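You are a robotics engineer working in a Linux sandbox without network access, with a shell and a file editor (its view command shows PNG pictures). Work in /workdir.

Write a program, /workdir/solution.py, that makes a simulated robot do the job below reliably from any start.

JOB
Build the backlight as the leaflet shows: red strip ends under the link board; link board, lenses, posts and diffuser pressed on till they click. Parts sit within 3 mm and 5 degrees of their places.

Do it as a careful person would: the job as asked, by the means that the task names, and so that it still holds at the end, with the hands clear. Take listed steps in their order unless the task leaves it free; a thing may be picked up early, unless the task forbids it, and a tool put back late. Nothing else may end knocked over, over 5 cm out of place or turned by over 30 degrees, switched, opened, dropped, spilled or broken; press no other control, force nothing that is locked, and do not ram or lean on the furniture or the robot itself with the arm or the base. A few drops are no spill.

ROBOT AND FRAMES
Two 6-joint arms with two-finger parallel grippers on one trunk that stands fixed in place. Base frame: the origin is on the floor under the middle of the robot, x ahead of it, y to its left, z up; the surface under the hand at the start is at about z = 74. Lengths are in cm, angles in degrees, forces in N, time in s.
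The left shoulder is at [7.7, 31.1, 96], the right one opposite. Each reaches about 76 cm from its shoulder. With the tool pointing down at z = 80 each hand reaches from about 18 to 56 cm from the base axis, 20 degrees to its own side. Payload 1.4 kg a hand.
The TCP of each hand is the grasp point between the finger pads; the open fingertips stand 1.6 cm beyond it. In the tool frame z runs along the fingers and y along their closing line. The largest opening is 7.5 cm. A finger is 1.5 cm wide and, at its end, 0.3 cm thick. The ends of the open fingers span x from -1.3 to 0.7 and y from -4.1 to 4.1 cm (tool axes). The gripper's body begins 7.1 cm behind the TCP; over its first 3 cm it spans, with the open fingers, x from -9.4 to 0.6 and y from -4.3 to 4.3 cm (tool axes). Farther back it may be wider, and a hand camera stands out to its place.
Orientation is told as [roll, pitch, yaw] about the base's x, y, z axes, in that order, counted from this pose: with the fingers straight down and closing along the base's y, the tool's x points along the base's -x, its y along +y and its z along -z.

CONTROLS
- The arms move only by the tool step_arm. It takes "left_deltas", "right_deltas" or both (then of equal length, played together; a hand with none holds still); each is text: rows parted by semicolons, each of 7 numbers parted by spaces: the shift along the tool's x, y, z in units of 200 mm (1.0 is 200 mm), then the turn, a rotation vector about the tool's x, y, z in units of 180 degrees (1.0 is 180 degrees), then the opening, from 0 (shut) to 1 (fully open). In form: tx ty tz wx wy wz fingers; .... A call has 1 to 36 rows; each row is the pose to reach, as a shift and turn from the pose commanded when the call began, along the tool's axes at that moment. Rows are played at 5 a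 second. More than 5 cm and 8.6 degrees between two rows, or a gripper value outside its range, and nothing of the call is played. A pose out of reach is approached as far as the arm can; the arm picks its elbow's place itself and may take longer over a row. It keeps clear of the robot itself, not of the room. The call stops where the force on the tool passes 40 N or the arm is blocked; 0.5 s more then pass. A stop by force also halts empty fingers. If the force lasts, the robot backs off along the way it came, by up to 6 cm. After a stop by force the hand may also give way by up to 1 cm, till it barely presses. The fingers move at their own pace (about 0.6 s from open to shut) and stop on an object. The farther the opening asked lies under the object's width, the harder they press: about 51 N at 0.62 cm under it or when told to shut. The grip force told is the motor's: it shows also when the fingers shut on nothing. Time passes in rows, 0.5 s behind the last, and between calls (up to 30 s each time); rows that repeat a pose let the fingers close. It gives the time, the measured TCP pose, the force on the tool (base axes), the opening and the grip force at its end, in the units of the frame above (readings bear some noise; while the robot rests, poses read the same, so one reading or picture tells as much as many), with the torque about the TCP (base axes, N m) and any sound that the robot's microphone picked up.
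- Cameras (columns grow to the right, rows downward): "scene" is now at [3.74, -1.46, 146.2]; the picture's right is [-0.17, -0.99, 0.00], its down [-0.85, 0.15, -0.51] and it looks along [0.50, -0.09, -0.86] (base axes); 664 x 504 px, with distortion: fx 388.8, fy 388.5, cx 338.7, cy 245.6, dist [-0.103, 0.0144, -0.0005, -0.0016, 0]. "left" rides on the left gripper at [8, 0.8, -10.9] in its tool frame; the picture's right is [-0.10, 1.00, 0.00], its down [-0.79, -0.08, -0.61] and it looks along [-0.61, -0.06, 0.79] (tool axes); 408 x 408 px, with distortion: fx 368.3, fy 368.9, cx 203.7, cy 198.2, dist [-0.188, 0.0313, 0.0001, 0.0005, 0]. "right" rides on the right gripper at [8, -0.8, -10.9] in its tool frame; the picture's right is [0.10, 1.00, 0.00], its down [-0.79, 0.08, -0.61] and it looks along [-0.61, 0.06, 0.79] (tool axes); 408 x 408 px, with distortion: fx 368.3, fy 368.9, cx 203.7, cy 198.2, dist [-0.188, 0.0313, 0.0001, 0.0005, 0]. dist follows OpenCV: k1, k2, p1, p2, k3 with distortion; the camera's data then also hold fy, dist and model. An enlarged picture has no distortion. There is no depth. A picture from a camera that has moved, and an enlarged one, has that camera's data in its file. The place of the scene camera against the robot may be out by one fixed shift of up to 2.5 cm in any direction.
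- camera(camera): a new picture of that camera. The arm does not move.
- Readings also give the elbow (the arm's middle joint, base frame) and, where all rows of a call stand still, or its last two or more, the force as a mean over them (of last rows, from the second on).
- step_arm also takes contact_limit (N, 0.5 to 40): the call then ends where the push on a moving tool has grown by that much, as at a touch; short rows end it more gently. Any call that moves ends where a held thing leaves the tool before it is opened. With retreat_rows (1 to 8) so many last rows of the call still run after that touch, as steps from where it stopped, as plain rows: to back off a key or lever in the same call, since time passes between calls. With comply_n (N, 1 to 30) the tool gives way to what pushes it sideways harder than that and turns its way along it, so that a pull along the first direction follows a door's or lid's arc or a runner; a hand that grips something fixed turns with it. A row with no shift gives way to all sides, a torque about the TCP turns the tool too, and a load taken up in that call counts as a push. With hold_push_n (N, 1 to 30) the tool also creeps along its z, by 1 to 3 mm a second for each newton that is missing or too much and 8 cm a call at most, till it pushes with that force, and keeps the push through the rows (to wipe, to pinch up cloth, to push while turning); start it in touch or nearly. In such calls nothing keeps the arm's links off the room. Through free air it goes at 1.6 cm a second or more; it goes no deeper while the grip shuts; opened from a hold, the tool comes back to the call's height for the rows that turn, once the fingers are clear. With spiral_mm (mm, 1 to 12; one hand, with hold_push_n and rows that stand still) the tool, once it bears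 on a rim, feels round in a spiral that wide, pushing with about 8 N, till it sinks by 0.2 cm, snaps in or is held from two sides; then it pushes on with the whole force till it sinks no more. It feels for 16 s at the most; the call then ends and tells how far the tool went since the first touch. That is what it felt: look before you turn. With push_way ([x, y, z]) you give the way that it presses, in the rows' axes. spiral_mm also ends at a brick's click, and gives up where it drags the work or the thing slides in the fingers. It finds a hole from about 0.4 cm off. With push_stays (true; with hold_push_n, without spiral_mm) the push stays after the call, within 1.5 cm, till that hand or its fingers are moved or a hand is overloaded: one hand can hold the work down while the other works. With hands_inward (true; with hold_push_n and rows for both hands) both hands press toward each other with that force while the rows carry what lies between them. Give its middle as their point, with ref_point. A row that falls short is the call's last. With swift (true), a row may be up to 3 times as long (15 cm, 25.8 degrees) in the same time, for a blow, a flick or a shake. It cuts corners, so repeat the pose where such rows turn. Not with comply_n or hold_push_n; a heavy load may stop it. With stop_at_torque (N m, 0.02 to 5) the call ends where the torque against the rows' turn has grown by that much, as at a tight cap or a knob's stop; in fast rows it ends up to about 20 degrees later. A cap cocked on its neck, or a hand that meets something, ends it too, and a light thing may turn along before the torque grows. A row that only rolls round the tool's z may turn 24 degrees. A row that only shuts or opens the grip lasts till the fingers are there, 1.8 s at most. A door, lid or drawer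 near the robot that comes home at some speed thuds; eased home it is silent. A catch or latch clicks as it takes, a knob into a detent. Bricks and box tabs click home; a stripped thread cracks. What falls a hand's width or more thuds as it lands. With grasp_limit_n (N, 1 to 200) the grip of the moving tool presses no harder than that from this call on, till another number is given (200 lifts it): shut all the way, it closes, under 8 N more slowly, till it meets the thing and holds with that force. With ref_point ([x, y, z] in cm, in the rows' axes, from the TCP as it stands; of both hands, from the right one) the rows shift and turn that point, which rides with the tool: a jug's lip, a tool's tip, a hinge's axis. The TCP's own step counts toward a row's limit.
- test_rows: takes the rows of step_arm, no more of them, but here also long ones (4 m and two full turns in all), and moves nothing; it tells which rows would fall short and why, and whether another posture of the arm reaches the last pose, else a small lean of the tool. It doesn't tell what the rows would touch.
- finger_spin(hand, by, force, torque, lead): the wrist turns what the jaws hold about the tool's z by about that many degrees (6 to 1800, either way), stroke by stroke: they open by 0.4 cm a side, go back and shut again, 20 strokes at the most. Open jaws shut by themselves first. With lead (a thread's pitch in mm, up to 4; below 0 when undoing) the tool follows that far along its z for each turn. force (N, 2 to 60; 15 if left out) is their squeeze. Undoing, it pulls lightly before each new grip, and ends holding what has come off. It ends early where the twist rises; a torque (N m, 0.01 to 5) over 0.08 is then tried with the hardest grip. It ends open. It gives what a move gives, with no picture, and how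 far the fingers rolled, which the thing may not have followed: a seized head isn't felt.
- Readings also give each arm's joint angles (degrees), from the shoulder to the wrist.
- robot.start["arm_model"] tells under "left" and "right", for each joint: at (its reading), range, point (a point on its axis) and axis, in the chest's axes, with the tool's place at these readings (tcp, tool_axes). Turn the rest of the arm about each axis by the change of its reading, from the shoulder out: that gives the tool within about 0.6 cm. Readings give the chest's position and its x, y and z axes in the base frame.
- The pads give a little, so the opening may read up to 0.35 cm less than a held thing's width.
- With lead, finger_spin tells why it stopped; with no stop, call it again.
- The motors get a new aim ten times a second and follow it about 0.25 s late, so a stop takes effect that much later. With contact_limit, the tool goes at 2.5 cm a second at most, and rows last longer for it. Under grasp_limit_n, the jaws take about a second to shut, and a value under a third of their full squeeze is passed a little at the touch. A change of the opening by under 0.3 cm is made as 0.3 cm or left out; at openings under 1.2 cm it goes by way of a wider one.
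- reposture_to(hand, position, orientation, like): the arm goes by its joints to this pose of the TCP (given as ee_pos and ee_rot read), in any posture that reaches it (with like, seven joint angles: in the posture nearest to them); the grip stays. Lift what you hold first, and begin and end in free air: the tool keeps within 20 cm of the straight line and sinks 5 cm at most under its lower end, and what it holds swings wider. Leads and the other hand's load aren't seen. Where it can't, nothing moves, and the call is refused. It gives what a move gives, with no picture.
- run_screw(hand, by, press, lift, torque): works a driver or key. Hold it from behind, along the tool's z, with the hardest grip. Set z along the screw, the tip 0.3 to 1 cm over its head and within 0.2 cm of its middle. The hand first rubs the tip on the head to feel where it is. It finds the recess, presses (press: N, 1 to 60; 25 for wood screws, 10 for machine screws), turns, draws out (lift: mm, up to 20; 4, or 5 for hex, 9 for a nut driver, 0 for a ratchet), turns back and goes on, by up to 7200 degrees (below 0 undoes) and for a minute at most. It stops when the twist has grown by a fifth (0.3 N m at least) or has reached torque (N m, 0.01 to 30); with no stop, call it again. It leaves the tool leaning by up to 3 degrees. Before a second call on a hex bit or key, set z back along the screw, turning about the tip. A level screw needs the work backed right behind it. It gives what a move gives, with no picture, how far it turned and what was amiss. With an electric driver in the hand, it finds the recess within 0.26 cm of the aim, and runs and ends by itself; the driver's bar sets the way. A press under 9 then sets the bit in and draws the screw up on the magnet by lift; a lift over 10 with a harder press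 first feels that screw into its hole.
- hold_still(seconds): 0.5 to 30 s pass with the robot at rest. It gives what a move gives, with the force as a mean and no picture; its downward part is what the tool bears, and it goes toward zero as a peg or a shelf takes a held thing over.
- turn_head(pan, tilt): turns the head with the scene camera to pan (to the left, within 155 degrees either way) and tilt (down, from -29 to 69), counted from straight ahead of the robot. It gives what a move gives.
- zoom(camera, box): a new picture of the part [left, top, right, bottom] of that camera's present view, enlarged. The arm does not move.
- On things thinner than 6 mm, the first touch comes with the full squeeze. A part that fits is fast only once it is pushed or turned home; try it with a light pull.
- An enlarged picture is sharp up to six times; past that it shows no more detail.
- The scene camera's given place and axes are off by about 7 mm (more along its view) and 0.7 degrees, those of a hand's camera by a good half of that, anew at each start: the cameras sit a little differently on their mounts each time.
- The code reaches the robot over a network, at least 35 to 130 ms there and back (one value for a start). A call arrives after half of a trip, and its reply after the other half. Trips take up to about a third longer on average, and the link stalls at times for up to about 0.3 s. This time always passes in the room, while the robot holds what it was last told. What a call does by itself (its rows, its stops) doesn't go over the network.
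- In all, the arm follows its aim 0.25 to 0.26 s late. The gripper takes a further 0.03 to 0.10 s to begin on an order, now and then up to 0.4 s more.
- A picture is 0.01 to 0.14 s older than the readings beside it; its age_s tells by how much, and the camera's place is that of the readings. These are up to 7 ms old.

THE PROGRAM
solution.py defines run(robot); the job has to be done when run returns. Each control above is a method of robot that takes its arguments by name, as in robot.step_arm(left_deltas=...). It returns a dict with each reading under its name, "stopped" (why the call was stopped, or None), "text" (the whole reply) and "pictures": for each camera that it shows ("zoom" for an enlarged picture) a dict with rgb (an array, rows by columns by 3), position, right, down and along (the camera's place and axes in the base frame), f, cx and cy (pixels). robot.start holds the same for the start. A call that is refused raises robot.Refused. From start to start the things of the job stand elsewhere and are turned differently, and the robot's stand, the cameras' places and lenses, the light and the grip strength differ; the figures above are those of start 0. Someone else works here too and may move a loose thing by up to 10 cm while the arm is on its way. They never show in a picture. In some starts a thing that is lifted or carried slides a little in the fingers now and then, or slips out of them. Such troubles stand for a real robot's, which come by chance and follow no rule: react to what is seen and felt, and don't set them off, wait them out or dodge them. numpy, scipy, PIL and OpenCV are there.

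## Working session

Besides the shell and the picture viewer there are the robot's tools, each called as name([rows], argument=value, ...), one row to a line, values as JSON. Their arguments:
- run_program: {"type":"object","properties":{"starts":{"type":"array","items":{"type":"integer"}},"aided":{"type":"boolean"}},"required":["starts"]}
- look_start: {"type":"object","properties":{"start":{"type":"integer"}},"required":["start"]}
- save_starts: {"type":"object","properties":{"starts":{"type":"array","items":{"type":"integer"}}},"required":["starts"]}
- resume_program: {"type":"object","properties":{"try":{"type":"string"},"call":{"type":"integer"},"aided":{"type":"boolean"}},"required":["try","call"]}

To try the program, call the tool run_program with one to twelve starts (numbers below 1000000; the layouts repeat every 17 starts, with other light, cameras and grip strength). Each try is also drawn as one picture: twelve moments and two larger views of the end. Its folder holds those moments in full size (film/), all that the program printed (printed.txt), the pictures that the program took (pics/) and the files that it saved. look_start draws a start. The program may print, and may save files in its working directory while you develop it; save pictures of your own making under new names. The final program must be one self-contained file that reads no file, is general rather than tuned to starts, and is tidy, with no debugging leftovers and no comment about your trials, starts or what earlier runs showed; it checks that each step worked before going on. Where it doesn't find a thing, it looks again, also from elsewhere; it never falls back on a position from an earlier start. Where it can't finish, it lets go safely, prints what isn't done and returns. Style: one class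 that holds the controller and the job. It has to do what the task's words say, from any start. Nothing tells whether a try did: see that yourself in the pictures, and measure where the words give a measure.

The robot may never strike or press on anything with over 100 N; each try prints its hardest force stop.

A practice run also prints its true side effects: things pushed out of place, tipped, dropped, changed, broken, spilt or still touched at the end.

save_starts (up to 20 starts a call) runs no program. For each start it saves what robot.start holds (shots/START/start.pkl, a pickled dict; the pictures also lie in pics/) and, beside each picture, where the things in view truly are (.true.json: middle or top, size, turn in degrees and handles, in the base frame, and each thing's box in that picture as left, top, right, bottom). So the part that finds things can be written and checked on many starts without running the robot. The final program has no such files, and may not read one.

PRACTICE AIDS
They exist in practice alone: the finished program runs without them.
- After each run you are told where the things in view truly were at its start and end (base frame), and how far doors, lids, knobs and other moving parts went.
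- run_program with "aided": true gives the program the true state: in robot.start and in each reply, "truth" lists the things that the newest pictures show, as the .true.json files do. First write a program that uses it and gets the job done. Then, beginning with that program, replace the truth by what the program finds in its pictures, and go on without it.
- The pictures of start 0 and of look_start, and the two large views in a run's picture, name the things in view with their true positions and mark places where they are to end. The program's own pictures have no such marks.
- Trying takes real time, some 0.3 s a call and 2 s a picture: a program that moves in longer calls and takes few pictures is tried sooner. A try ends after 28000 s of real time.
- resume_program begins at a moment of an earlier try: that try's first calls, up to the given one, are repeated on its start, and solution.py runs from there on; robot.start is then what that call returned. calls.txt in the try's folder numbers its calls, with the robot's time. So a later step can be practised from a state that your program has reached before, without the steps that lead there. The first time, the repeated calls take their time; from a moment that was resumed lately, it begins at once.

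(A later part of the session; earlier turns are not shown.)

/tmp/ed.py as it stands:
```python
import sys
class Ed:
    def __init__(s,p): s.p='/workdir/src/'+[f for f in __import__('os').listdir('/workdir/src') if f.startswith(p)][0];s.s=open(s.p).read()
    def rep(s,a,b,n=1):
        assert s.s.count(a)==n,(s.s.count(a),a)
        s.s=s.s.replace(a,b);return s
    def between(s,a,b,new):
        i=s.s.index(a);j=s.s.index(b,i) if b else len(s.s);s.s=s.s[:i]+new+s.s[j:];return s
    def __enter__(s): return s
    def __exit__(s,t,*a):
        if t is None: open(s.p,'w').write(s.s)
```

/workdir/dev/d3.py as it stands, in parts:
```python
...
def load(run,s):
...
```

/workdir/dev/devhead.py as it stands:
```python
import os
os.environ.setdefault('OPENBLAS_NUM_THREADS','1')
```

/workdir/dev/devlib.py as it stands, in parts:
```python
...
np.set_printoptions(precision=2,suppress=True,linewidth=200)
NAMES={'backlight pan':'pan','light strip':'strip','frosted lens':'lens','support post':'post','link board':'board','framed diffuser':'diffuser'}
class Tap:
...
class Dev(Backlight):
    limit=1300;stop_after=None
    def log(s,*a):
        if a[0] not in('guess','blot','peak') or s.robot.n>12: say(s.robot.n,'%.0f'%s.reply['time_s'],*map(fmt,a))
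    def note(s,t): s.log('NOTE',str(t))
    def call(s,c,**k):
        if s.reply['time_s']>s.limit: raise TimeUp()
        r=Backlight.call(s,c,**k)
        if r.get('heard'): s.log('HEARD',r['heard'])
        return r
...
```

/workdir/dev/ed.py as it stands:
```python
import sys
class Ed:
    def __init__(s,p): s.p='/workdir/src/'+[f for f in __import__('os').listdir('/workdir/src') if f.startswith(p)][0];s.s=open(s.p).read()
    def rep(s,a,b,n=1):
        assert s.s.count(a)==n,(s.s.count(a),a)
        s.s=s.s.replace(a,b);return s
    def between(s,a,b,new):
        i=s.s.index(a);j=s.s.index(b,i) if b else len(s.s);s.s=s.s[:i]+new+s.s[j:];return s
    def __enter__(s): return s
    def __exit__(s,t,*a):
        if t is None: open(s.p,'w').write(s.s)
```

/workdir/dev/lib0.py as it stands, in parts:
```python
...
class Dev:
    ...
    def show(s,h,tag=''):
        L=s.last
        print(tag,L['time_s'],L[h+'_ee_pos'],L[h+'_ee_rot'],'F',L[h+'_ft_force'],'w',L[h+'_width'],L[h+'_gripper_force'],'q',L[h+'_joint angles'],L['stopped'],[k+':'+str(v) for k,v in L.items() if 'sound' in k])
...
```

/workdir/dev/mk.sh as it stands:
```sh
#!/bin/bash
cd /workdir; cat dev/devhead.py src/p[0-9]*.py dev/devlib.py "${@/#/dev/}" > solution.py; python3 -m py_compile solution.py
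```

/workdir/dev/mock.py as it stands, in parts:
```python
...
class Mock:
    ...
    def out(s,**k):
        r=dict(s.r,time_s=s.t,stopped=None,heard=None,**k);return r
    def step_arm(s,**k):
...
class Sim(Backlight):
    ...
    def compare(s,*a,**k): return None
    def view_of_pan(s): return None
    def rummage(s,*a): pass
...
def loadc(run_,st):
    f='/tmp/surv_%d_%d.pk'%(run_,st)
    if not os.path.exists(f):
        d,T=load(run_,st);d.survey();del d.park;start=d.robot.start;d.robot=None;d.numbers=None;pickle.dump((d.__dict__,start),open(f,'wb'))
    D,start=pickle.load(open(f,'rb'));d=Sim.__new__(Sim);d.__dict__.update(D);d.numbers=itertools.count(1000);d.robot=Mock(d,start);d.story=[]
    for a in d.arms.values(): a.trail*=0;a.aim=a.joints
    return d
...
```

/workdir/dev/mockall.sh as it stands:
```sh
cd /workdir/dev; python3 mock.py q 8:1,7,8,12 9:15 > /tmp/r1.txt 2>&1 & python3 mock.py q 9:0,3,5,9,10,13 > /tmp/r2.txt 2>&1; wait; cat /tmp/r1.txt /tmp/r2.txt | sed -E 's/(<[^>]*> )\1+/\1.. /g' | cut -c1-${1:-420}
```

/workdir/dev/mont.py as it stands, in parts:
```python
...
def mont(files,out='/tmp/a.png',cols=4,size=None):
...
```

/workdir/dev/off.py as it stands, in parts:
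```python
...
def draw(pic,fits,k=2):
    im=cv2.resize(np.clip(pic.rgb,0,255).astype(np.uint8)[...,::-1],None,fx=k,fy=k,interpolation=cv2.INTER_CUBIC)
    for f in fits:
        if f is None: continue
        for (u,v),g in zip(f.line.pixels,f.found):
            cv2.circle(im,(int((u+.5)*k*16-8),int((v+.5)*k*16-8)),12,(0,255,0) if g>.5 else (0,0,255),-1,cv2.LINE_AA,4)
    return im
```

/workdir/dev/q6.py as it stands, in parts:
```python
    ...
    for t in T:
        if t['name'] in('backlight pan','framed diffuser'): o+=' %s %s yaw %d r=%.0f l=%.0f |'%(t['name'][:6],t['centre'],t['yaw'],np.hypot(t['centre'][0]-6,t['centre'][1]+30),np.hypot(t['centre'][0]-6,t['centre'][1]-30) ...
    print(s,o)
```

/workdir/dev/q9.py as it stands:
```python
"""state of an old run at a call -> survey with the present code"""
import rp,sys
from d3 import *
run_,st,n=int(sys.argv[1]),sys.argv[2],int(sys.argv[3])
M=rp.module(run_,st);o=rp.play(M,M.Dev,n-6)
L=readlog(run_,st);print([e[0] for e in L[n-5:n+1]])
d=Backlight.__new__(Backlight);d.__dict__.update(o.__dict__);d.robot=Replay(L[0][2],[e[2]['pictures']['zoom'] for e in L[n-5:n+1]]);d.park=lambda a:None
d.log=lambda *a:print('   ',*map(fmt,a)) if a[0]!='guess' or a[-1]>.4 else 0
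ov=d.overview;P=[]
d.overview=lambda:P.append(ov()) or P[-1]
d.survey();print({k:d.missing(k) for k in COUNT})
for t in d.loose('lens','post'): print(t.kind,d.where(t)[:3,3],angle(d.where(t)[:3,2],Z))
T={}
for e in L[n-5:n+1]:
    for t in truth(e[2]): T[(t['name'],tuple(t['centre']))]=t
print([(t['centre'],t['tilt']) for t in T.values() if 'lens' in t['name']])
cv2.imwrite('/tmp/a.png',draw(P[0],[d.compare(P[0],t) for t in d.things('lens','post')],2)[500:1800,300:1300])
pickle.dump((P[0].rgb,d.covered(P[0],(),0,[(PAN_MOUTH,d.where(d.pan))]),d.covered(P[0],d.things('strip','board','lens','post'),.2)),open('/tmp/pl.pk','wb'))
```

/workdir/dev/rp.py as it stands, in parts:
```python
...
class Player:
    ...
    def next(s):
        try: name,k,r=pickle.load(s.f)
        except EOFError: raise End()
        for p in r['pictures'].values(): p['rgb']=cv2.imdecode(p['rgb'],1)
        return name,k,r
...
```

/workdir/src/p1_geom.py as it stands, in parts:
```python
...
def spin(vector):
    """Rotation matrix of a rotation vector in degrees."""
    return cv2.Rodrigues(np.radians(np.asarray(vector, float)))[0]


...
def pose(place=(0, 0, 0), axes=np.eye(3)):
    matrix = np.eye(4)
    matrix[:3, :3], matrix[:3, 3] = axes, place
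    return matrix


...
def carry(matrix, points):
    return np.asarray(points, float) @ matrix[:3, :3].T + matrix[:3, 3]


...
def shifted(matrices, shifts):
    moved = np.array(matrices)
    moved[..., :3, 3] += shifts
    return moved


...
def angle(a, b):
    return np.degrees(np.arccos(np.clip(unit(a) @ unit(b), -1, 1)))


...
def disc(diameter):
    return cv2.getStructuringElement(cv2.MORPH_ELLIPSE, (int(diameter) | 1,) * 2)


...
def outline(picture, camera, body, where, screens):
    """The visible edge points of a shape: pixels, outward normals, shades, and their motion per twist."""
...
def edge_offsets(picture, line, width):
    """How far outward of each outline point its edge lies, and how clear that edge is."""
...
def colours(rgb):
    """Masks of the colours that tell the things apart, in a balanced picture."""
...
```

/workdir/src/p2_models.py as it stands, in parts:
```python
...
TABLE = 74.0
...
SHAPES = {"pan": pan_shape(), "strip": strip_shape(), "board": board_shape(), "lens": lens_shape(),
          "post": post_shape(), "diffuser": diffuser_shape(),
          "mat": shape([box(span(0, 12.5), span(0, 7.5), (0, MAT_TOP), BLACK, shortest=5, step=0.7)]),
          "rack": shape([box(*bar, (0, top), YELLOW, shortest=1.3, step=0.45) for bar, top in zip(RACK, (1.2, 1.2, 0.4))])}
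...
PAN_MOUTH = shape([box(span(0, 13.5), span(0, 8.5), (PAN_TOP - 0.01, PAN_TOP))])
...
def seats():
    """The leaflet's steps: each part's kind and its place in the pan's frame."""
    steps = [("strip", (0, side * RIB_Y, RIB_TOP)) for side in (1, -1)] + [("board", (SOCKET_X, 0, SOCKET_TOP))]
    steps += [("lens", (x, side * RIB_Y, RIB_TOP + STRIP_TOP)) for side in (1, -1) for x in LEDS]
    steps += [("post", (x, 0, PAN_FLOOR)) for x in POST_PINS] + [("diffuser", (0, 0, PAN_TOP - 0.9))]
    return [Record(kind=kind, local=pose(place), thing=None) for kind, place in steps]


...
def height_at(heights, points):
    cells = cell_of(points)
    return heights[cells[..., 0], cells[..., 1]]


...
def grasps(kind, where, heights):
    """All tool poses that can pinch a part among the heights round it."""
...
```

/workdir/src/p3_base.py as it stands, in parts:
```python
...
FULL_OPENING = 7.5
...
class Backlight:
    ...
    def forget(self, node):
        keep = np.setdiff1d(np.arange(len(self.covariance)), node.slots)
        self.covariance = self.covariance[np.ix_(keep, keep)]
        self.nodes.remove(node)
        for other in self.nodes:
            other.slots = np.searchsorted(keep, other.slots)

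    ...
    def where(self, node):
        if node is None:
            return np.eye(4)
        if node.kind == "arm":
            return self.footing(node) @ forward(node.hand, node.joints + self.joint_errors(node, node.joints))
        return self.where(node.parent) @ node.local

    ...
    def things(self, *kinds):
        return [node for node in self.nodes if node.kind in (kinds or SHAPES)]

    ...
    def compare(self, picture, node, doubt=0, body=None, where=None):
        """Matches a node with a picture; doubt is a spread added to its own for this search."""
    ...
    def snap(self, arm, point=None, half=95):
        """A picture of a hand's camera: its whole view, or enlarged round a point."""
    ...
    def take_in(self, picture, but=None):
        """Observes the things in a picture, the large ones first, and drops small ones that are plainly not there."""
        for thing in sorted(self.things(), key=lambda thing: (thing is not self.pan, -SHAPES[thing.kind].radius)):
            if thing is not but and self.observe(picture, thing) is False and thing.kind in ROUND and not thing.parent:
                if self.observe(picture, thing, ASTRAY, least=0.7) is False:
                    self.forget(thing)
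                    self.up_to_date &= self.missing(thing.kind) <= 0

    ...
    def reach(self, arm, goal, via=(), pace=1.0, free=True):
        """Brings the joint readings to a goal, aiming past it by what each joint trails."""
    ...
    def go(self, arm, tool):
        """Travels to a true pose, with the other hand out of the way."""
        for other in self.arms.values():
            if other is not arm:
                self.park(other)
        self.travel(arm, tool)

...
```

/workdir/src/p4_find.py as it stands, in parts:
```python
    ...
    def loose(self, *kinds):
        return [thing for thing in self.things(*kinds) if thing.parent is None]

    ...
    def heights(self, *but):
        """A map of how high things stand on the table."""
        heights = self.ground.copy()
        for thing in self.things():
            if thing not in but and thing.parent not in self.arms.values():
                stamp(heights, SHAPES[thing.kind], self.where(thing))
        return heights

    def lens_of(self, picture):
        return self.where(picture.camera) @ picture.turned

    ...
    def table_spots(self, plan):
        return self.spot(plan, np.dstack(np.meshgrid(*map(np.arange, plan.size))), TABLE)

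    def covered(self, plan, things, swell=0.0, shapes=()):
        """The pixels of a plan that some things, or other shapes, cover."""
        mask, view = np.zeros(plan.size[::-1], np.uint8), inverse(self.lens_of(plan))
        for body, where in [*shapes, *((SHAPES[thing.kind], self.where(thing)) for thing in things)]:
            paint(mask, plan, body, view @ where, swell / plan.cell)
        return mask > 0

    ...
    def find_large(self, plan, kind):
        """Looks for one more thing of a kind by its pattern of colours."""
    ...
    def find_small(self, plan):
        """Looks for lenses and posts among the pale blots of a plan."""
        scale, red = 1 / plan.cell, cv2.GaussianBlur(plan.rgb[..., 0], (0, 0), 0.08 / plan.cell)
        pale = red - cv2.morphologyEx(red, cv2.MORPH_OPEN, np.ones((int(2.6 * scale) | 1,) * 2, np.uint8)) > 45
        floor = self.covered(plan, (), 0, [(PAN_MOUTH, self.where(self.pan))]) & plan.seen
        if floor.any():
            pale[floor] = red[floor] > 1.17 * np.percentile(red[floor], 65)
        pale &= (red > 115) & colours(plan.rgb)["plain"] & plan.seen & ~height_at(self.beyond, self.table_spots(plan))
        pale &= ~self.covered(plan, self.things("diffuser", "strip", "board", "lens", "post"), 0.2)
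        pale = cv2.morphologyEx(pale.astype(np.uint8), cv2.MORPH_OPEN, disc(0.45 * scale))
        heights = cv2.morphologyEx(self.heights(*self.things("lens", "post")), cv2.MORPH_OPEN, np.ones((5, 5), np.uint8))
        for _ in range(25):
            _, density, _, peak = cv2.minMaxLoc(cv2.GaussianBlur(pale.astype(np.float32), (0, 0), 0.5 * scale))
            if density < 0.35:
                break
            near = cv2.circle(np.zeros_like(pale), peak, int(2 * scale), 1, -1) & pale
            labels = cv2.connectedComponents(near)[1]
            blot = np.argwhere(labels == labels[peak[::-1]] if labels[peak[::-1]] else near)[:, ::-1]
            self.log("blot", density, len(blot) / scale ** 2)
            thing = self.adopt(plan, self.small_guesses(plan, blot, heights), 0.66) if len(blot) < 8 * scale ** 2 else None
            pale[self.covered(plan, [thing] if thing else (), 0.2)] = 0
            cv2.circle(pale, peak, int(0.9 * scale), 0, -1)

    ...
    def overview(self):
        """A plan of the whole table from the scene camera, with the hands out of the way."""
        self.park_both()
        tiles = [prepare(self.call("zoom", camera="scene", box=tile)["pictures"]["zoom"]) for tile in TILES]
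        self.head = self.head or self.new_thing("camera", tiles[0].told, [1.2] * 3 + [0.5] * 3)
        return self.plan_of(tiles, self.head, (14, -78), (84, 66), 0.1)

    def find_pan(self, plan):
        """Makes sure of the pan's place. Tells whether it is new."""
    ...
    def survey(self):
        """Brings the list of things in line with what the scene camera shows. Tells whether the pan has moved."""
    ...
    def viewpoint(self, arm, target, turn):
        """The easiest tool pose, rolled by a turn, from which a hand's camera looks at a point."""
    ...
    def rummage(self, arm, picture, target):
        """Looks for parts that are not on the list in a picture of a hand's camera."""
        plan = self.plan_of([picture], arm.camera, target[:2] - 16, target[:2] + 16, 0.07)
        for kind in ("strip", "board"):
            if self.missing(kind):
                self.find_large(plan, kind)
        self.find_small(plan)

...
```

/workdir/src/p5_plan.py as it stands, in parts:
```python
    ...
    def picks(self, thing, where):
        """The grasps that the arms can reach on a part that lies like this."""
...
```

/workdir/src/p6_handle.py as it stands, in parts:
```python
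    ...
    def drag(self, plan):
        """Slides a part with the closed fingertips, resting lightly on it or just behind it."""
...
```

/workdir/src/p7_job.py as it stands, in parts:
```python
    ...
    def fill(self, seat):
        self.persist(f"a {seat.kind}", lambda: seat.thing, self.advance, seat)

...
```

View /tmp/a.png

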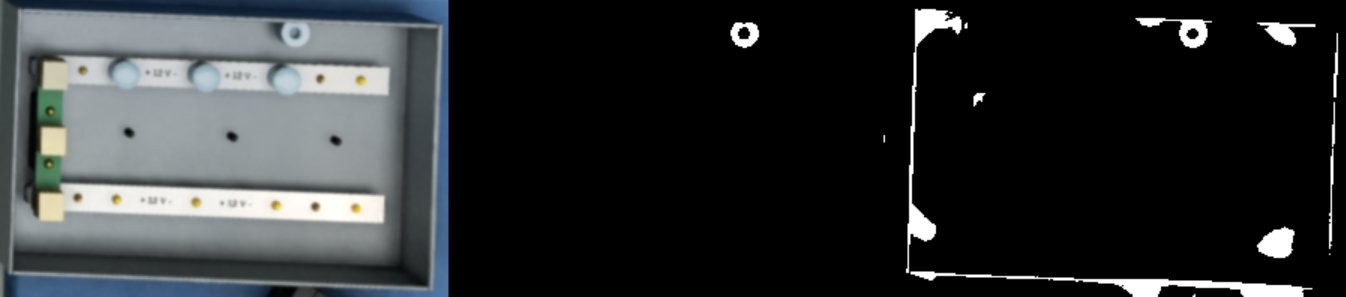

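```bash
cd /workdir/dev; cat > /tmp/e.py <<'EOF'
import sys;sys.path.insert(0,'/workdir/dev')
from ed import Ed
with Ed('p4') as e:
    e.between("        scale, red = 1 / plan.cell,","        heights = cv2.morphologyEx(self.heights(*self.things",'''        scale = 1 / plan.cell
        red, _, blue = cv2.split(cv2.GaussianBlur(plan.rgb, (0, 0), 0.08 * scale))
        free = plan.seen & ~self.covered(plan, self.things("diffuser", "strip", "board", "lens", "post"), 0.2)
        pale = red - cv2.morphologyEx(red, cv2.MORPH_OPEN, np.ones((int(2.6 * scale) | 1,) * 2, np.uint8)) > 45
        floor = self.covered(plan, (), 0, [(PAN_MOUTH, self.where(self.pan))]) & free
        if floor.any():
            pale[floor] = blue[floor] > 1.13 * np.percentile(blue[floor], 65)
        pale &= (red > 115) & colours(plan.rgb)["plain"] & free & ~height_at(self.beyond, self.table_spots(plan))
        pale = cv2.morphologyEx(pale.astype(np.uint8), cv2.MORPH_OPEN, disc(0.3 * scale))
        pale = cv2.morphologyEx(pale, cv2.MORPH_CLOSE, disc(scale))
''')
EOF
python3 /tmp/e.py; timeout 560 python3 q9.py 13 0 345 & (timeout 550 python3 d3.py q 14:12,15,5,9 13:0,13,16,7 12:11,14,2,4,6  8:1,8 9:3,10,13 > /tmp/s1.txt 2>&1 ; wait); cat /tmp/s1.txt | grep -v "^ *post\|^ *strip \[" | tr '\n' ' ' | cut -c1-2500
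```

```text
['zoom', 'zoom', 'zoom', 'zoom', 'zoom', 'zoom']
    blot 0.84 2.86
    guess lens [42.38 22.47 74.00] 0.00 0.56
    guess lens [42.41 22.49 75.05] 180.00 0.93
    blot 0.78 2.42
    guess lens [43.93 -18.58 74.43] 0.08 0.60
    guess lens [43.97 -18.60 75.48] 179.93 0.93
{'pan': 0, 'diffuser': 0, 'mat': 0, 'rack': 0, 'strip': 0, 'board': 0, 'lens': 0, 'post': 0}
lens [58.28 23.3  74.62] 34.06935636509498
lens [45.96 30.36 74.  ] 1.4386073977447726
post [52.12 26.04 74.69] 89.71911033291086
lens [66.2   3.45 74.  ] 1.036197534657112
post [38.86 26.88 74.66] 90.28959688418527
post [44.17  9.96 74.68] 89.9146854173859
lens [42.11 22.31 75.05] 179.33069489610492
lens [ 43.6  -18.39  75.46] 179.27245515366448
[([57.1, 23.9, 75.0], 36), ([40.9, 22.5, 74.5], 180), ([44.7, 30.5, 74.5], 0), ([31.5, -20.9, 75.8], 0), ([41.9, -21.2, 75.8], 0), ([65.1, 3.8, 74.5], 0), ([36.7, -21.0, 75.8], 0), ([42.8, -18.2, 74.9], 180)]
12 11.3s     {'lens': -1} post [54.9, 43.6, 75.2] err [0.41 0.06 0.03] tilt 92/90 ax 93      lens [45.2, -0.9, 75.6] err [-5.27 -7.64  0.03] tilt 61/0 ax 61 15 10.3s     {}  5 10.9s     {} post [36.1, 6.5, 74.6] err [-0.14  0.02  0.05] tilt 90/90 ax 89 9 10.4s     {}  0 11.7s     {}  13 11.1s     {}  16 10.5s     {'strip': 1}  7 11.5s     {} strip [25.3, 31.0, 74.9] err [ 0.01 -0.07  0.11] tilt 42/48 ax 6 11 10.0s     {}  14 11.5s     {'post': -1} strip [30.2, 27.8, 75.1] err [-0.14  0.04 -0.06] tilt 11/4 ax 7 2 10.6s     {} strip [29.1, 30.5, 75.6] err [ 0.32  0.57 -0.04] tilt 4/6 ax 2 4 10.4s     {} strip [34.6, 35.7, 75.6] err [ 0.37  0.19 -0.15] tilt 4/0 ax 4 6 10.0s     {} strip [21.4, 28.3, 75.6] err [ 0.45  0.37 -0.6 ] tilt 6/6 ax 0 1 11.5s     {} board [38.6, 20.2, 74.8] err [0.16 0.13 0.31] tilt 121/90 ax 31 8 9.0s     {}  3 10.2s     {}  10 9.6s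     {}  13 9.9s     {}  
```

```bash
cd /workdir/dev; (timeout 550 python3 d3.py v 14:12 | grep -A60 blot | cut -c1-100 | awk '/blot/{print;n=0;next} {if($NF+0>0.6)print}' > /tmp/s1.txt 2>&1 &  timeout 550 python3 d3.py v 12:14 | grep -A60 blot | cut -c1-100 | awk '/blot/{print;n=0;next} {if($NF+0>0.6)print}' > /tmp/s2.txt 2>&1; wait); tail -14 /tmp/s1.txt; echo; tail -14 /tmp/s2.txt
```

```text
      guess lens [30.78 9.29 74.00] 0.00 0.70
      blot 0.80 2.57
      guess lens [38.41 18.11 74.00] 0.00 0.86
      guess lens [38.56 17.57 74.90] 90.00 0.62
      blot 0.47 1.15
      guess lens [40.13 -7.38 75.68] 38.55 0.84
      guess lens [39.99 -7.35 75.98] 89.99 0.72
      guess lens [40.30 -7.41 75.35] 38.55 0.87
      guess lens [41.09 -7.54 75.98] 90.00 0.67
12 11.3s
    {'lens': -1} post [54.9, 43.6, 75.2] err [0.41 0.06 0.03] tilt 92/90 ax 93
     post [53.1, 27.2, 75.2] err [0.24 0.07 0.06] tilt 90/90 ax 89
     post [56.5, 24.4, 75.2] err [ 0.2  -0.04  0.06] tilt 90/90 ax 90
     lens [45.2, -0.9, 75.6] err [-5.27 -7.64  0.03] tilt 61/0 ax 61

      guess lens [27.21 2.91 74.00] 0.00 0.82
      guess post [26.12 2.59 74.65] 90.00 0.64
      blot 0.78 3.16
      guess post [57.56 12.40 74.65] 90.00 0.94
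      blot 0.77 2.90
      guess post [34.68 11.34 74.65] 90.00 0.98
      blot 0.45 0.58
      guess post [81.39 38.04 74.65] 90.00 0.63
      guess post [80.49 38.82 74.00] 0.00 0.65
      blot 0.39 0.97
14 11.5s
    {'post': -1} strip [30.2, 27.8, 75.1] err [-0.14  0.04 -0.06] tilt 11/4 ax 7
     post [71.9, 23.2, 74.5] err [ 8.39 21.04  0.13] tilt 90/0 ax 90
     post [40.7, 33.4, 75.2] err [-0.23  0.01  0.13] tilt 90/90 ax 66
```

```bash
cd /workdir/dev; sed -i 's/if density < 0.35:/if density < 0.55:/' ../src/p4_find.py; sed -i 's/    def view_of_pan(s): return None/    def view_of_pan(s): return None\n    def inspect(s): pass/; s/heard=None,\*\*k)/heard=None,text="",**k)/' mock.py; grep -n "def out" -A2 mock.py; cat > m4.py <<'EOF'
from mock import *
d=loadc(9,0);d.log=lambda *a:print('     ',*map(fmt,a)) if a[0] in('pick','holding') else 0
for seat in d.seats[:3]: d.fill(seat)
L=d.loose('lens')
L[0].local=d.where(d.pan)@pose((5,7.3,.42+1.05),spin(180*X))
L[1].local=pose((42,22,75.05),spin(180*X))
L[2].local=pose((62,5,75.05),spin(180*X))
L[3].local=pose((48,3,74.9),spin(90*X))
L[4].local=d.where(d.pan)@pose((-1.5,1.2,.42))
d.story=[]
t0=time.time()
for seat in d.seats[3:11]: d.fill(seat);print(' '.join(d.story),time.time()-t0);d.story=[]
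EOF
timeout 580 python3 m4.py
```

```text
8:    def out(s,**k):
9-        r=dict(s.r,time_s=s.t,stopped=None,heard=None,text="",**k);return r
10-    def step_arm(s,**k):
      pick strip left [34.25 12.24 75.22] 2.62 5.18 1.80 [-3.29 0.00 1.36] 23.98 False
      holding 2.56 None
      pick strip left [39.65 12.20 75.22] 5.21 11.16 1.80 [-6.39 -0.00 1.35] 29.98 False
      holding 5.94 None
      pick board left [68.53 13.48 74.00] 8.85 15.18 1.60 [-0.00 4.80 1.78] 42.07 False
      holding 6.32 None
      pick lens right [43.30 -14.89 74.41] -19.70 -19.29 1.80 [0.01 0.02 1.77] 0.04 False
      holding 0.42 None
lR-20 | 0.6052889823913574
      pick lens right [35.00 -1.92 74.00] 0.30 0.81 1.80 [0.02 0.01 1.77] 0.20 False
      holding 0.51 None
lR0 | 1.1901264190673828
      pick lens right [45.88 15.15 73.95] 4.53 7.59 1.80 [-0.34 -0.19 1.93] 32.56 False
      holding 3.05 None
lR5 | 1.7357325553894043
      pick lens left [67.10 4.76 74.00] 5.61 15.38 1.80 [-0.56 0.27 1.80] 42.53 False
      holding 9.76 (6.45 7.95 0 [30.00 -2.00 74.00])
lL6 | 2.958540916442871
      pick lens right [51.21 -10.78 75.47] -8.65 21.72 1.80 [0.01 1.04 -0.69] 48.00 False
      holding inf (22.44 42.14 1 [36.28 -32.48 74.90])
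      pick lens right [36.28 -32.48 74.90] 3.51 19.70 1.80 [0.01 0.95 0.91] 36.00 False
      holding inf (8.19 8.75 0 [38.00 -30.00 74.00])
      pick lens right [38.01 -30.00 74.00] 0.22 0.57 1.80 [-0.01 0.02 1.77] 0.00 False
      holding 0.35 None
lR-9 v1@0.0 lR4 v0@0.0 lR0 | 10.220313549041748
      pick lens left [42.00 22.00 75.05] 5.24 36.47 1.80 [-0.71 0.19 -0.69] 48.00 False
      holding inf (23.23 42.96 1 [32.48 8.28 74.90])
      pick lens right [32.48 8.28 74.90] 2.60 19.73 1.80 [-0.95 0.26 0.80] 30.00 False
      holding inf (9.12 9.74 0 [38.00 -30.00 74.00])
      pick lens right [38.00 -30.00 74.00] 0.22 0.62 1.80 [-0.02 -0.01 1.77] 0.00 False
      holding 0.40 None
lL5 v1@0.0 lR3 v0@0.0 lR0 | 17.501691341400146
      pick lens left [62.00 5.00 75.05] 10.18 56.07 1.80 [-0.20 0.00 -1.02] 36.00 False
      holding inf (37.89 73.58 2 [30.00 -2.00 75.05])
      pick lens right [30.00 -2.00 75.05] 5.23 35.69 1.80 [0.52 0.53 -0.69] 48.00 False
      holding inf (22.66 42.88 1 [34.28 -37.52 74.90])
      pick lens right [34.28 -37.52 74.90] 4.05 20.22 1.80 [0.66 0.68 0.91] 36.00 False
      holding inf (8.18 8.89 0 [38.00 -30.00 74.00])
      pick lens right [38.01 -30.00 74.00] 0.22 0.71 1.80 [-0.00 0.02 1.77] 0.00 False
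      holding 0.50 None
lL10 v2@0.0 lR5 v1@0.0 lR4 v0@0.0 lR0 | 68.40636658668518Traceback (most recent call last):
  File "/workdir/dev/m4.py", line 12, in <module>
    for seat in d.seats[3:11]: d.fill(seat);print(' '.join(d.story),time.time()-t0);d.story=[]
                               ~~~~~~^^^^^^
  File "/tmp/all_1000.py", line 1926, in fill
    self.persist(f"a {seat.kind}", lambda: seat.thing, self.advance, seat)
    ~~~~~~~~~~~~^^^^^^^^^^^^^^^^^^^^^^^^^^^^^^^^^^^^^^^^^^^^^^^^^^^^^^^^^^
  File "/tmp/all_1000.py", line 1923, in persist
    raise RuntimeError(f"gave up on {what}")
RuntimeError: gave up on a lens
```

```bash
cd /workdir/dev; cat > m4.py <<'EOF'
from mock import *
d=loadc(9,0)
for seat in d.seats[:3]: d.fill(seat)
L=d.loose('lens');print([(d.where(t)[:3,3],round(angle(d.where(t)[:3,2],Z))) for t in L])
d.story=[]
try:
  for seat in d.seats[3:11]: d.fill(seat)
except RuntimeError as e: print(e)
print(' '.join(d.story))
L=d.loose('lens');print([(d.where(t)[:3,3],d.where(t)[:3,2]) for t in L])
EOF
timeout 580 python3 m4.py
```

```text
[(array([59.06, 24.54, 74.77]), 35), (array([46.84, 31.64, 74.  ]), 1), (array([63.61, -7.03, 74.  ]), 0), (array([52.41, 15.77, 74.6 ]), 1), (array([39.74, 32.48, 74.  ]), 1), (array([67.1 ,  4.76, 74.  ]), 1), (array([45.88, 15.15, 73.95]), 3), (array([35.  , -1.92, 74.  ]), 0)]
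lR0 | lL1 | lL2 | lR3 | lL2 | lR5 | lL0 v0@0.0 lR0 | lL6 v0@0.0 lR0 |
[]
```

```bash
cd /workdir/dev; cat > m4.py <<'EOF'
from mock import *
d=loadc(9,0);d.log=lambda *a:print('     ',*map(fmt,a)) if a[0] in('pick','holding') else 0
for seat in d.seats[:3]: d.fill(seat)
L=d.loose('lens')
for t in L[1:]: d.forget(t)
L[0].local=pose((48,3,74.9),spin(90*X))
d.story=[]
try: d.fill(d.seats[10])
except RuntimeError as e: print(e)
print(' '.join(d.story))
EOF
timeout 580 python3 m4.py | head -30 | cut -c1-300
```

```text
      pick strip left [34.25 12.24 75.22] 2.62 5.18 1.80 [-3.29 0.00 1.36] 23.98 False
      holding 2.56 None
      pick strip left [39.65 12.20 75.22] 5.21 11.16 1.80 [-6.39 -0.00 1.35] 29.98 False
      holding 5.94 None
      pick board left [68.53 13.48 74.00] 8.85 15.18 1.60 [-0.00 4.80 1.78] 42.07 False
      holding 6.32 None
gave up on a lens
<no lens can be reached> <no lens can be reached> <no lens can be reached> <no lens can be reached> <no lens can be reached> <no lens can be reached> <no lens can be reached> <no lens can be reached> <no lens can be reached> <no lens can be reached>
```

```bash
cd /workdir/dev; cat > m4.py <<'EOF'
from mock import *
d=loadc(9,0)
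L=d.loose('lens')
for t in L[1:]: d.forget(t)
t=L[0];t.local=pose((48,3,74.9),spin(90*X))
H=d.heights(t);print(height_at(H,carry(t.local,SHAPES['lens'].corners)).max(),len(grasps('lens',t.local,H)),len(d.picks(t,t.local)))
print([(x.kind,d.where(x)[:3,3]) for x in d.things('mat','post','rack')])
EOF
timeout 580 python3 m4.py | head -30 | cut -c1-300
```

```text
74.60942 0 0
[('mat', array([54.47, 12.02, 74.  ])), ('rack', array([36.95, 12.19, 74.  ])), ('post', array([53.04, 27.36, 74.65])), ('post', array([39.76, 28.18, 74.65])), ('post', array([45.1 , 11.27, 74.65]))]
```

```bash
cd /workdir/dev; sed -i 's/limit=1300/limit=1600/' devlib.py; rm -f /tmp/surv_*; bash mockall.sh 330; bash mk.sh
```

```text
1 cpu 2 t 129 calls 62 pics 90 sL1 | sL11 | <no board can be reached> .. <gave up on a board> <not done: board, lens, lens, lens, lens, lens, lens, lens, lens, post, post, post, diffuser, the diffuser's click> 0 []
7 cpu 27 t 669 calls 329 pics 192 sR4 | sL8 v0@3.2 sL-19 | bL1 | lR1 | lR0 | lR4 | lR4 | lL1 | lL1 | lL2 | lL5 | pL5 v0@0.0 pR1 | pR0 v1@0.0 pR3 v0@0.0 pR0 | pL6 v1@0.0 pL3 v0@0.0 pR0 | dR2 | <the backlight is built> 2 ['tall left [63.39 10.82 81.67]']
8 cpu 83 t 812 calls 396 pics 219 sL1 v0@0.0 sR2t | sL8 v0@0.0 sR5t | bL3 | lR0 | lR1 | lR8 | lL0 v0@0.0 lR1 | lL0 v0@0.0 lR0 | lL0 v0@0.0 lR0 | lL0 v0@0.0 lR0 | lL1 v0@0.0 lR1 | pL5 v0@0.0 pR0 | pL5 v0@0.0 pR0 | pR6 v0@0.0 pR0 | dR1 | <the backlight is built> 2 ['tall right [ 56.45 -31.25  82.15]']
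12 cpu 20 t 656 calls 314 pics 195 sL2 | sL5 | bL3 | lL1 | lL1 | lL2 | lL2 | lL2 | lL3 | DRAG lL5 | DRAG lL5 | pL6 v0@0.0 pL0 | pL5 v0@0.0 pR0 | pL1 v1@0.0 pR4 v0@0.0 pR0 | dR0 | <the backlight is built> 0 []
15 cpu 20 t 641 calls 318 pics 185 sR2 | sR2 | bL5 v0@0.0 bR0 | lR0 | lR0 | lR1 | lR2 | lR2 | lR3 | lR3 | lL2 | pL4 v0@0.0 pR0 | pL5 v0@0.0 pR0 | pL0 v1@0.0 pR3 v0@0.0 pR0 | dR4 | <the backlight is built> 4 ['tall right [ 50.06 -43.86  83.82]']
0 cpu 25 t 697 calls 330 pics 194 sL3 | sL5 | DRAG bL9 | lR0 | lL1 | lL2 | lR3 | lL2 | lR5 | lL0 v0@0.0 lR0 | lL6 v0@0.0 lR0 | pL3 v0@0.0 pR1 | pR5 v0@0.0 pR0 | pL3 v0@0.0 pR1 | dR1 | <the backlight is built> 0 []
3 cpu 45 t 703 calls 344 pics 200 sR2 | sR12 | bR2 | lR2 | lR3 | lR4 | lL0 v0@0.0 lR0 | lL1 | lL1 | lL1 | lL2 | pL0 v1@0.0 pR4 v0@0.0 pR0 | pL0 v1@0.0 pR4 v0@0.0 pR0 | pL1 v1@0.0 pR5 v0@0.0 pR0 | dR1 | <the backlight is built> 0 []
5 cpu 27 t 674 calls 341 pics 199 sL2 | sL10 v0@3.2 sL-19 | bL1 | lR0 | lR1 | lR1 | lR1 | lL0 | lL0 | lR1 | lL1 | pL4 v0@0.0 pL0 | pL0 v1@0.0 pR3 v1@0.0 pR3 v0@0.0 pR0 | pR12 v1@0.0 pR3 v0@0.0 pR0 | dR0 | <the backlight is built> 0 []
9 cpu 25 t 741 calls 354 pics 207 sR1 | sL1t v0@1.2 sR1 | bR1 | lR0 | lR2 | lR1 | lR1 | lL2 | lR3 | lR5 | lL4 v0@0.0 lR0 | pL5 v0@0.0 pR0 | pR2 v1@0.0 pR1 v0@0.0 pR0 | DRAG pL11 v1@0.0 pR3 v0@0.0 pR0 | dR1 | <the backlight is built> 0 []
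10 cpu 36 t 765 calls 364 pics 215 sL3 | sL1 v0@0.0 sR2t | bL2 | lR0 | lR2 | lL2 | lL3 | lL3 | lR5 | lL0 v0@0.0 lR0 | DRAG lL7 v0@0.0 lR0 | pR3 v0@0.0 pR0 | pL8 v0@0.0 pR0 | DRAG pL10 v1@0.0 pL4 v0@0.0 pR0 | dR1 | <the backlight is built> 1 ['tall right [ 63.57 -17.99  83.99]']
13 cpu 28 t 717 calls 344 pics 209 sR1 | sR1 | bR1 | lR0 | lR1 | lR3 | lL1 | lR3 | lL1 v0@0.0 lR0 | lL4 | lL4 | pL3 v0@0.0 pR0 | DRAG pR3 v1@0.0 pR2 v0@0.0 pR0 | DRAG pR10 v1@0.0 pR3 v0@0.0 pR0 | dR0 | <the backlight is built> 1 ['tall right [ 47.64 -37.38  83.05]']
```

```bash
cd /workdir/dev; cat > d9.py <<'EOF'
from d3 import *
d,T=load(8,1);plan=d.overview();d.find_pan(plan)
for k in('mat','rack','diffuser','strip','strip'): d.find_large(plan,k)
d.log=lambda *a:print('     ',*map(fmt,a))
F=[];c=d.compare
d.compare=lambda *a,**k:F.append(c(*a,**k)) or F[-1]
d.find_large(plan,'board');ims=[]
for f in F:
    if f: c=F[0].line.pixels.mean(0).astype(int);ims.append(draw(plan,[f],3)[(c[1]-70)*3:(c[1]+70)*3,(c[0]-60)*3:(c[0]+60)*3][...,::-1])
mont(ims[:12],cols=4,size=360)
EOF
python3 d9.py
```

```text
      peak board 0.76
      guess board [37.94 20.29 74.33] 24.02 0.60
      guess board [37.88 20.23 74.51] 30.13 0.66
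      guess board [37.96 20.37 74.00] 0.00 0.63
      guess board [37.52 20.23 74.59] 39.90 0.44
      guess board [37.37 20.13 74.91] 39.90 0.44
      guess board [37.42 20.23 74.81] 91.10 0.61
      guess board [38.02 20.23 74.81] 91.10 0.74
      guess board [37.71 20.11 75.46] 139.81 0.80
      guess board [37.48 20.16 75.32] 155.55 0.56
      guess board [37.38 20.14 75.34] 139.57 0.55
      guess board [37.73 20.24 75.08] 180.00 0.64
```

View /tmp/a.png

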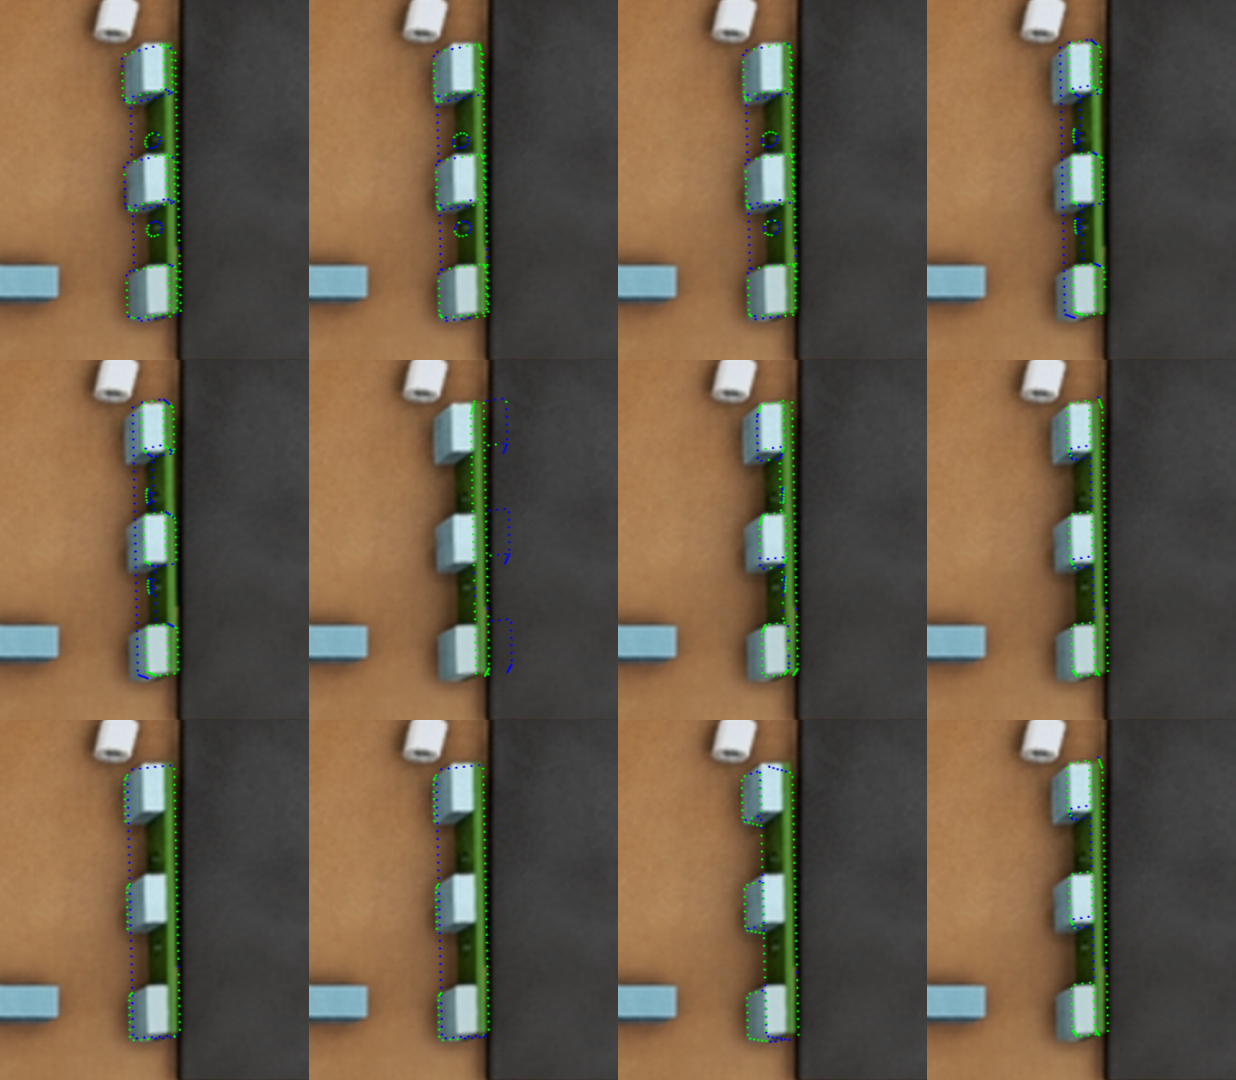

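```bash
cd /workdir/dev; cat >> d9.py <<'EOF'
f=F[6];print(f.twist,f.surprise,f.share,np.sqrt(np.diag(f.spread)))
print([(t['name'],t['centre'],t['yaw'],t['tilt'],t['size']) for t in T if t['name'] in('link board','backlight pan')],d.where(d.pan)[:3,3],[d.where(t)[:3,3] for t in d.things('mat')])
c=F[0].line.pixels.mean(0).astype(int)
import copy
ims=[draw(plan,[f],9)[(c[1]-60)*9:(c[1]+30)*9,(c[0]-25)*9:(c[0]+25)*9]]
W=f.node.local
for dx in(0,-.3,-.6):
    l=outline(plan,d.lens_of(plan),SHAPES['board'],shifted(W,dx*X),[]);o,cl=edge_offsets(plan,l,1.5);g=Record(line=l,found=cl*(abs(o)<1.3));print(np.average(g.found,weights=l.weight))
    ims.append(draw(plan,[g],9)[(c[1]-60)*9:(c[1]+30)*9,(c[0]-25)*9:(c[0]+25)*9])
cv2.imwrite('/tmp/a.png',np.hstack(ims))
EOF
python3 d9.py | tail -5
```

```text
[  0.04  -0.01  -0.03   0.4  -18.44   1.56] 2.8677619271663355 0.7506939363015871 [ 0.3   0.3   0.3   2.02 11.46  3.37]
[('backlight pan', [45.2, -3.9, 75.6], -17.0, 0, [27.0, 17.0, 3.2]), ('link board', [38.6, 20.2, 74.8], -178.0, 90, [1.6, 10.2, 1.1])] [43.55 -4.18 74.  ] [array([46.02, 25.73, 74.  ])]
0.425473066297754
0.5898308544475444
0.18100543826194207
```

View /tmp/a.png

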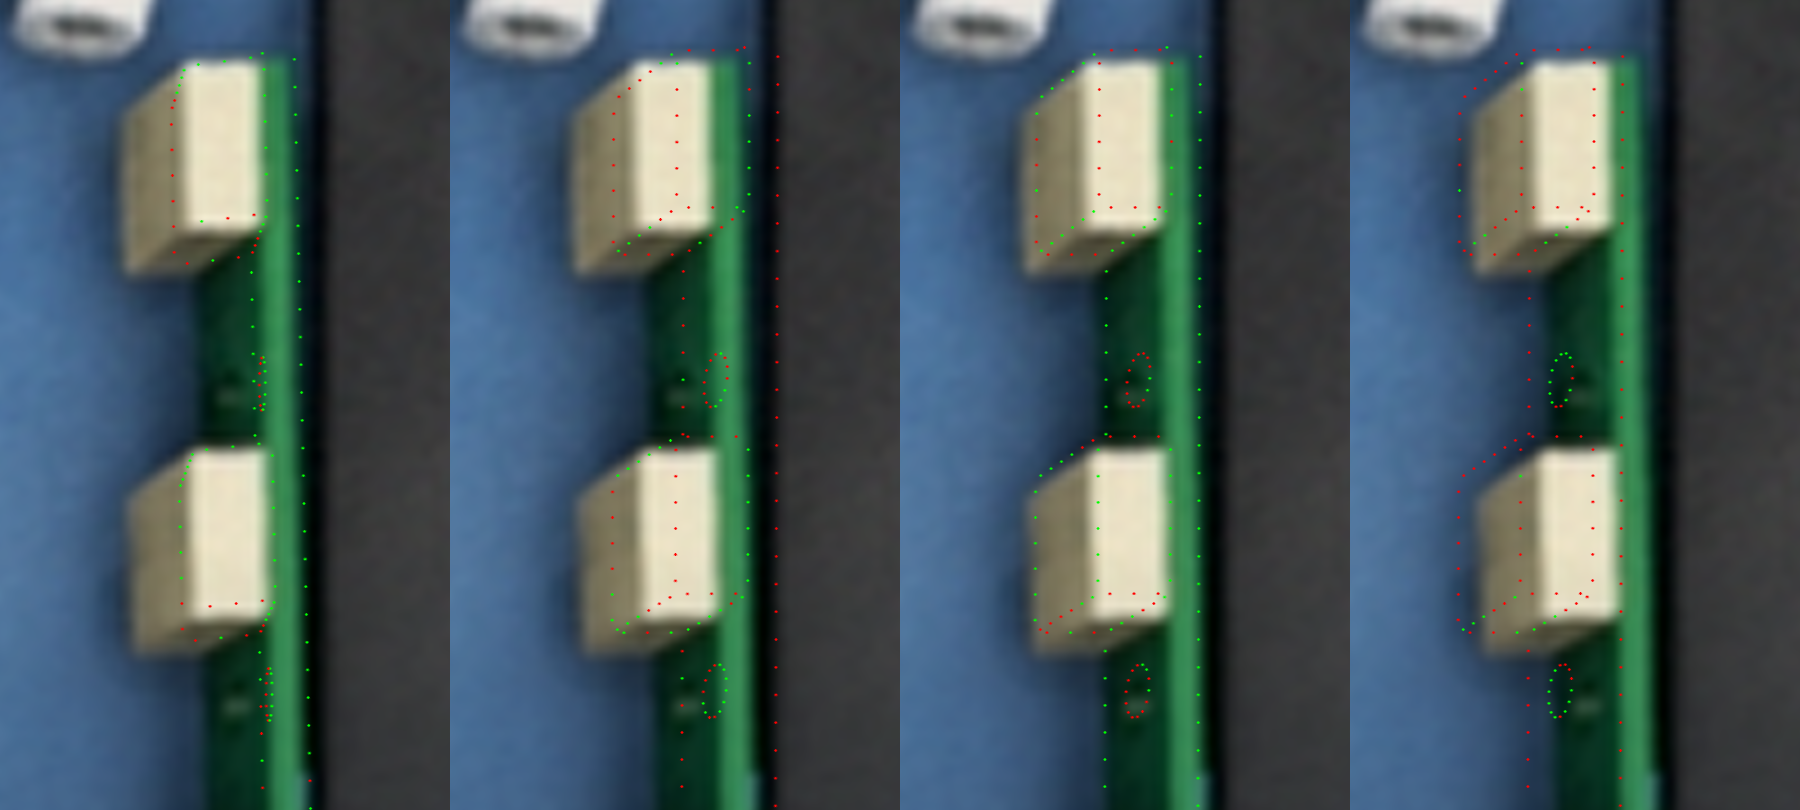

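```bash
cd /workdir/dev; cat > /tmp/e.py <<'EOF'
import sys;sys.path.insert(0,'/workdir/dev')
from ed import Ed
with Ed('p4') as e:
    e.between("        play = 0.3 if len(poses) > 1","    def posit",'''        reach = np.maximum(abs((body.corners - body.middle) @ axes.T).max(axis=0), 0.9)
        for where in poses:
            flat = np.ptp(body.corners @ (where[2, :3] - axes[2])) < 0.15
            play = (0.03 if level < TABLE + 0.9 else 0.08) if flat else 0.3 if len(poses) > 1 else 0.08
            yield kind, where, np.array([0.3, 0.3, play, *np.degrees([*(0.6 * play / reach[1::-1]), 0.3 / reach.max()])])

''')
    e.between("    def search(self, kind):","    def calibrate",'''    def peer(self, target, turn, thing=None):
        """Looks at a spot with the nearer hand's camera; a thing that is said to lie there is found anew."""
        arm = self.arms["left" if target[1] > 0 else "right"]
        tool = self.viewpoint(arm, target, turn)
        if tool is not None:
            arm.opening = FULL_OPENING
            self.go(arm, tool)
            picture = self.snap(arm)
            if thing:
                self.forget(thing)
            self.take_in(picture)
            self.rummage(arm, picture, target)

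    def search(self, kind):
        """Looks over the table with the hands' cameras for a part that the scene camera does not show."""
        spots = [self.where(self.pan)[:3, 3]]
        spots += [np.array([x, y, TABLE]) for x in (24, 42, 58) for y in (-45, -25, -5, 15, 35)]
        for target, turn in itertools.product(spots, (-70, 70)):
            if not self.loose(kind):
                self.peer(target, turn)

''')
with Ed('p7') as e:
    e.between("        if not plans:\n            self.up_to_date = False","    def persist",'''        if plans:
            return self.drag(min(plans, key=lambda plan: plan.cost))
        for thing in self.loose(seat.kind)[:1]:
            self.peer(self.where(thing)[:3, 3], next(self.rolls), thing)
        raise RuntimeError(f"no {seat.kind} can be reached")

''')
with Ed('p3') as e:
    e.rep("        self.setbacks = []\n","        self.setbacks, self.rolls = [], itertools.cycle((0, 70, -70))\n")
EOF
python3 /tmp/e.py; (timeout 550 python3 d3.py q 14:12,15,5,9 13:0,13,16,7 12:11,14,2,4,6 > /tmp/s1.txt 2>&1 &  timeout 550 python3 d3.py q 8:1,7,8,12,16 9:0,3,5,9,10,13,15 > /tmp/s2.txt 2>&1; wait); cat /tmp/s1.txt /tmp/s2.txt | grep -v "ax [689][0-9]$" | tr '\n' ' ' | cut -c1-2500
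```

```text
12 10.5s 15 10.3s     {}  5 10.7s 9 9.6s     {}  0 11.5s     {}  13 10.8s     {}  16 10.4s     {'strip': 1}  7 11.1s     {} strip [25.3, 31.0, 74.9] err [ 0.01 -0.07  0.11] tilt 42/48 ax 6 11 9.4s     {}  14 10.9s     {'lens': -1, 'post': -1} strip [30.2, 27.8, 75.1] err [-0.14  0.04 -0.06] tilt 11/4 ax 7      lens [71.9, 23.2, 74.5] err [ 8.96 16.07  0.01] tilt 0/0 ax 0 2 10.7s     {} strip [29.1, 30.5, 75.6] err [ 0.32  0.57 -0.04] tilt 4/6 ax 2 4 10.3s     {} strip [34.6, 35.7, 75.6] err [ 0.37  0.19 -0.15] tilt 4/0 ax 4 6 10.6s     {} strip [21.4, 28.3, 75.6] err [ 0.29  0.33 -0.09] tilt 0/6 ax 6 1 11.0s     {}  7 10.4s     {} strip [25.3, 31.0, 74.9] err [ 0.01 -0.05  0.11] tilt 42/48 ax 6 8 9.2s     {}  12 9.3s 16 9.9s     {'strip': 1}  0 10.8s     {} lens [57.1, 23.9, 75.0] err [-0.29 -0.03  0.2 ] tilt 35/37 ax 2 3 9.7s     {}  5 10.7s 9 10.4s     {}  10 9.1s     {}  13 10.5s     {}  15 10.3s     {}  
```

```bash
cd /workdir/dev; cat > d9.py <<'EOF'
from d3 import *
d,T=load(12,14);P=[];ov=d.overview;d.overview=lambda:P.append(ov()) or P[-1];d.survey()
im=draw(P[0],[d.compare(P[0],t) for t in d.things('lens','post')],1);cv2.imwrite('/tmp/a.png',im[:900])
EOF
python3 d9.py
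```

```text
(no output)
```

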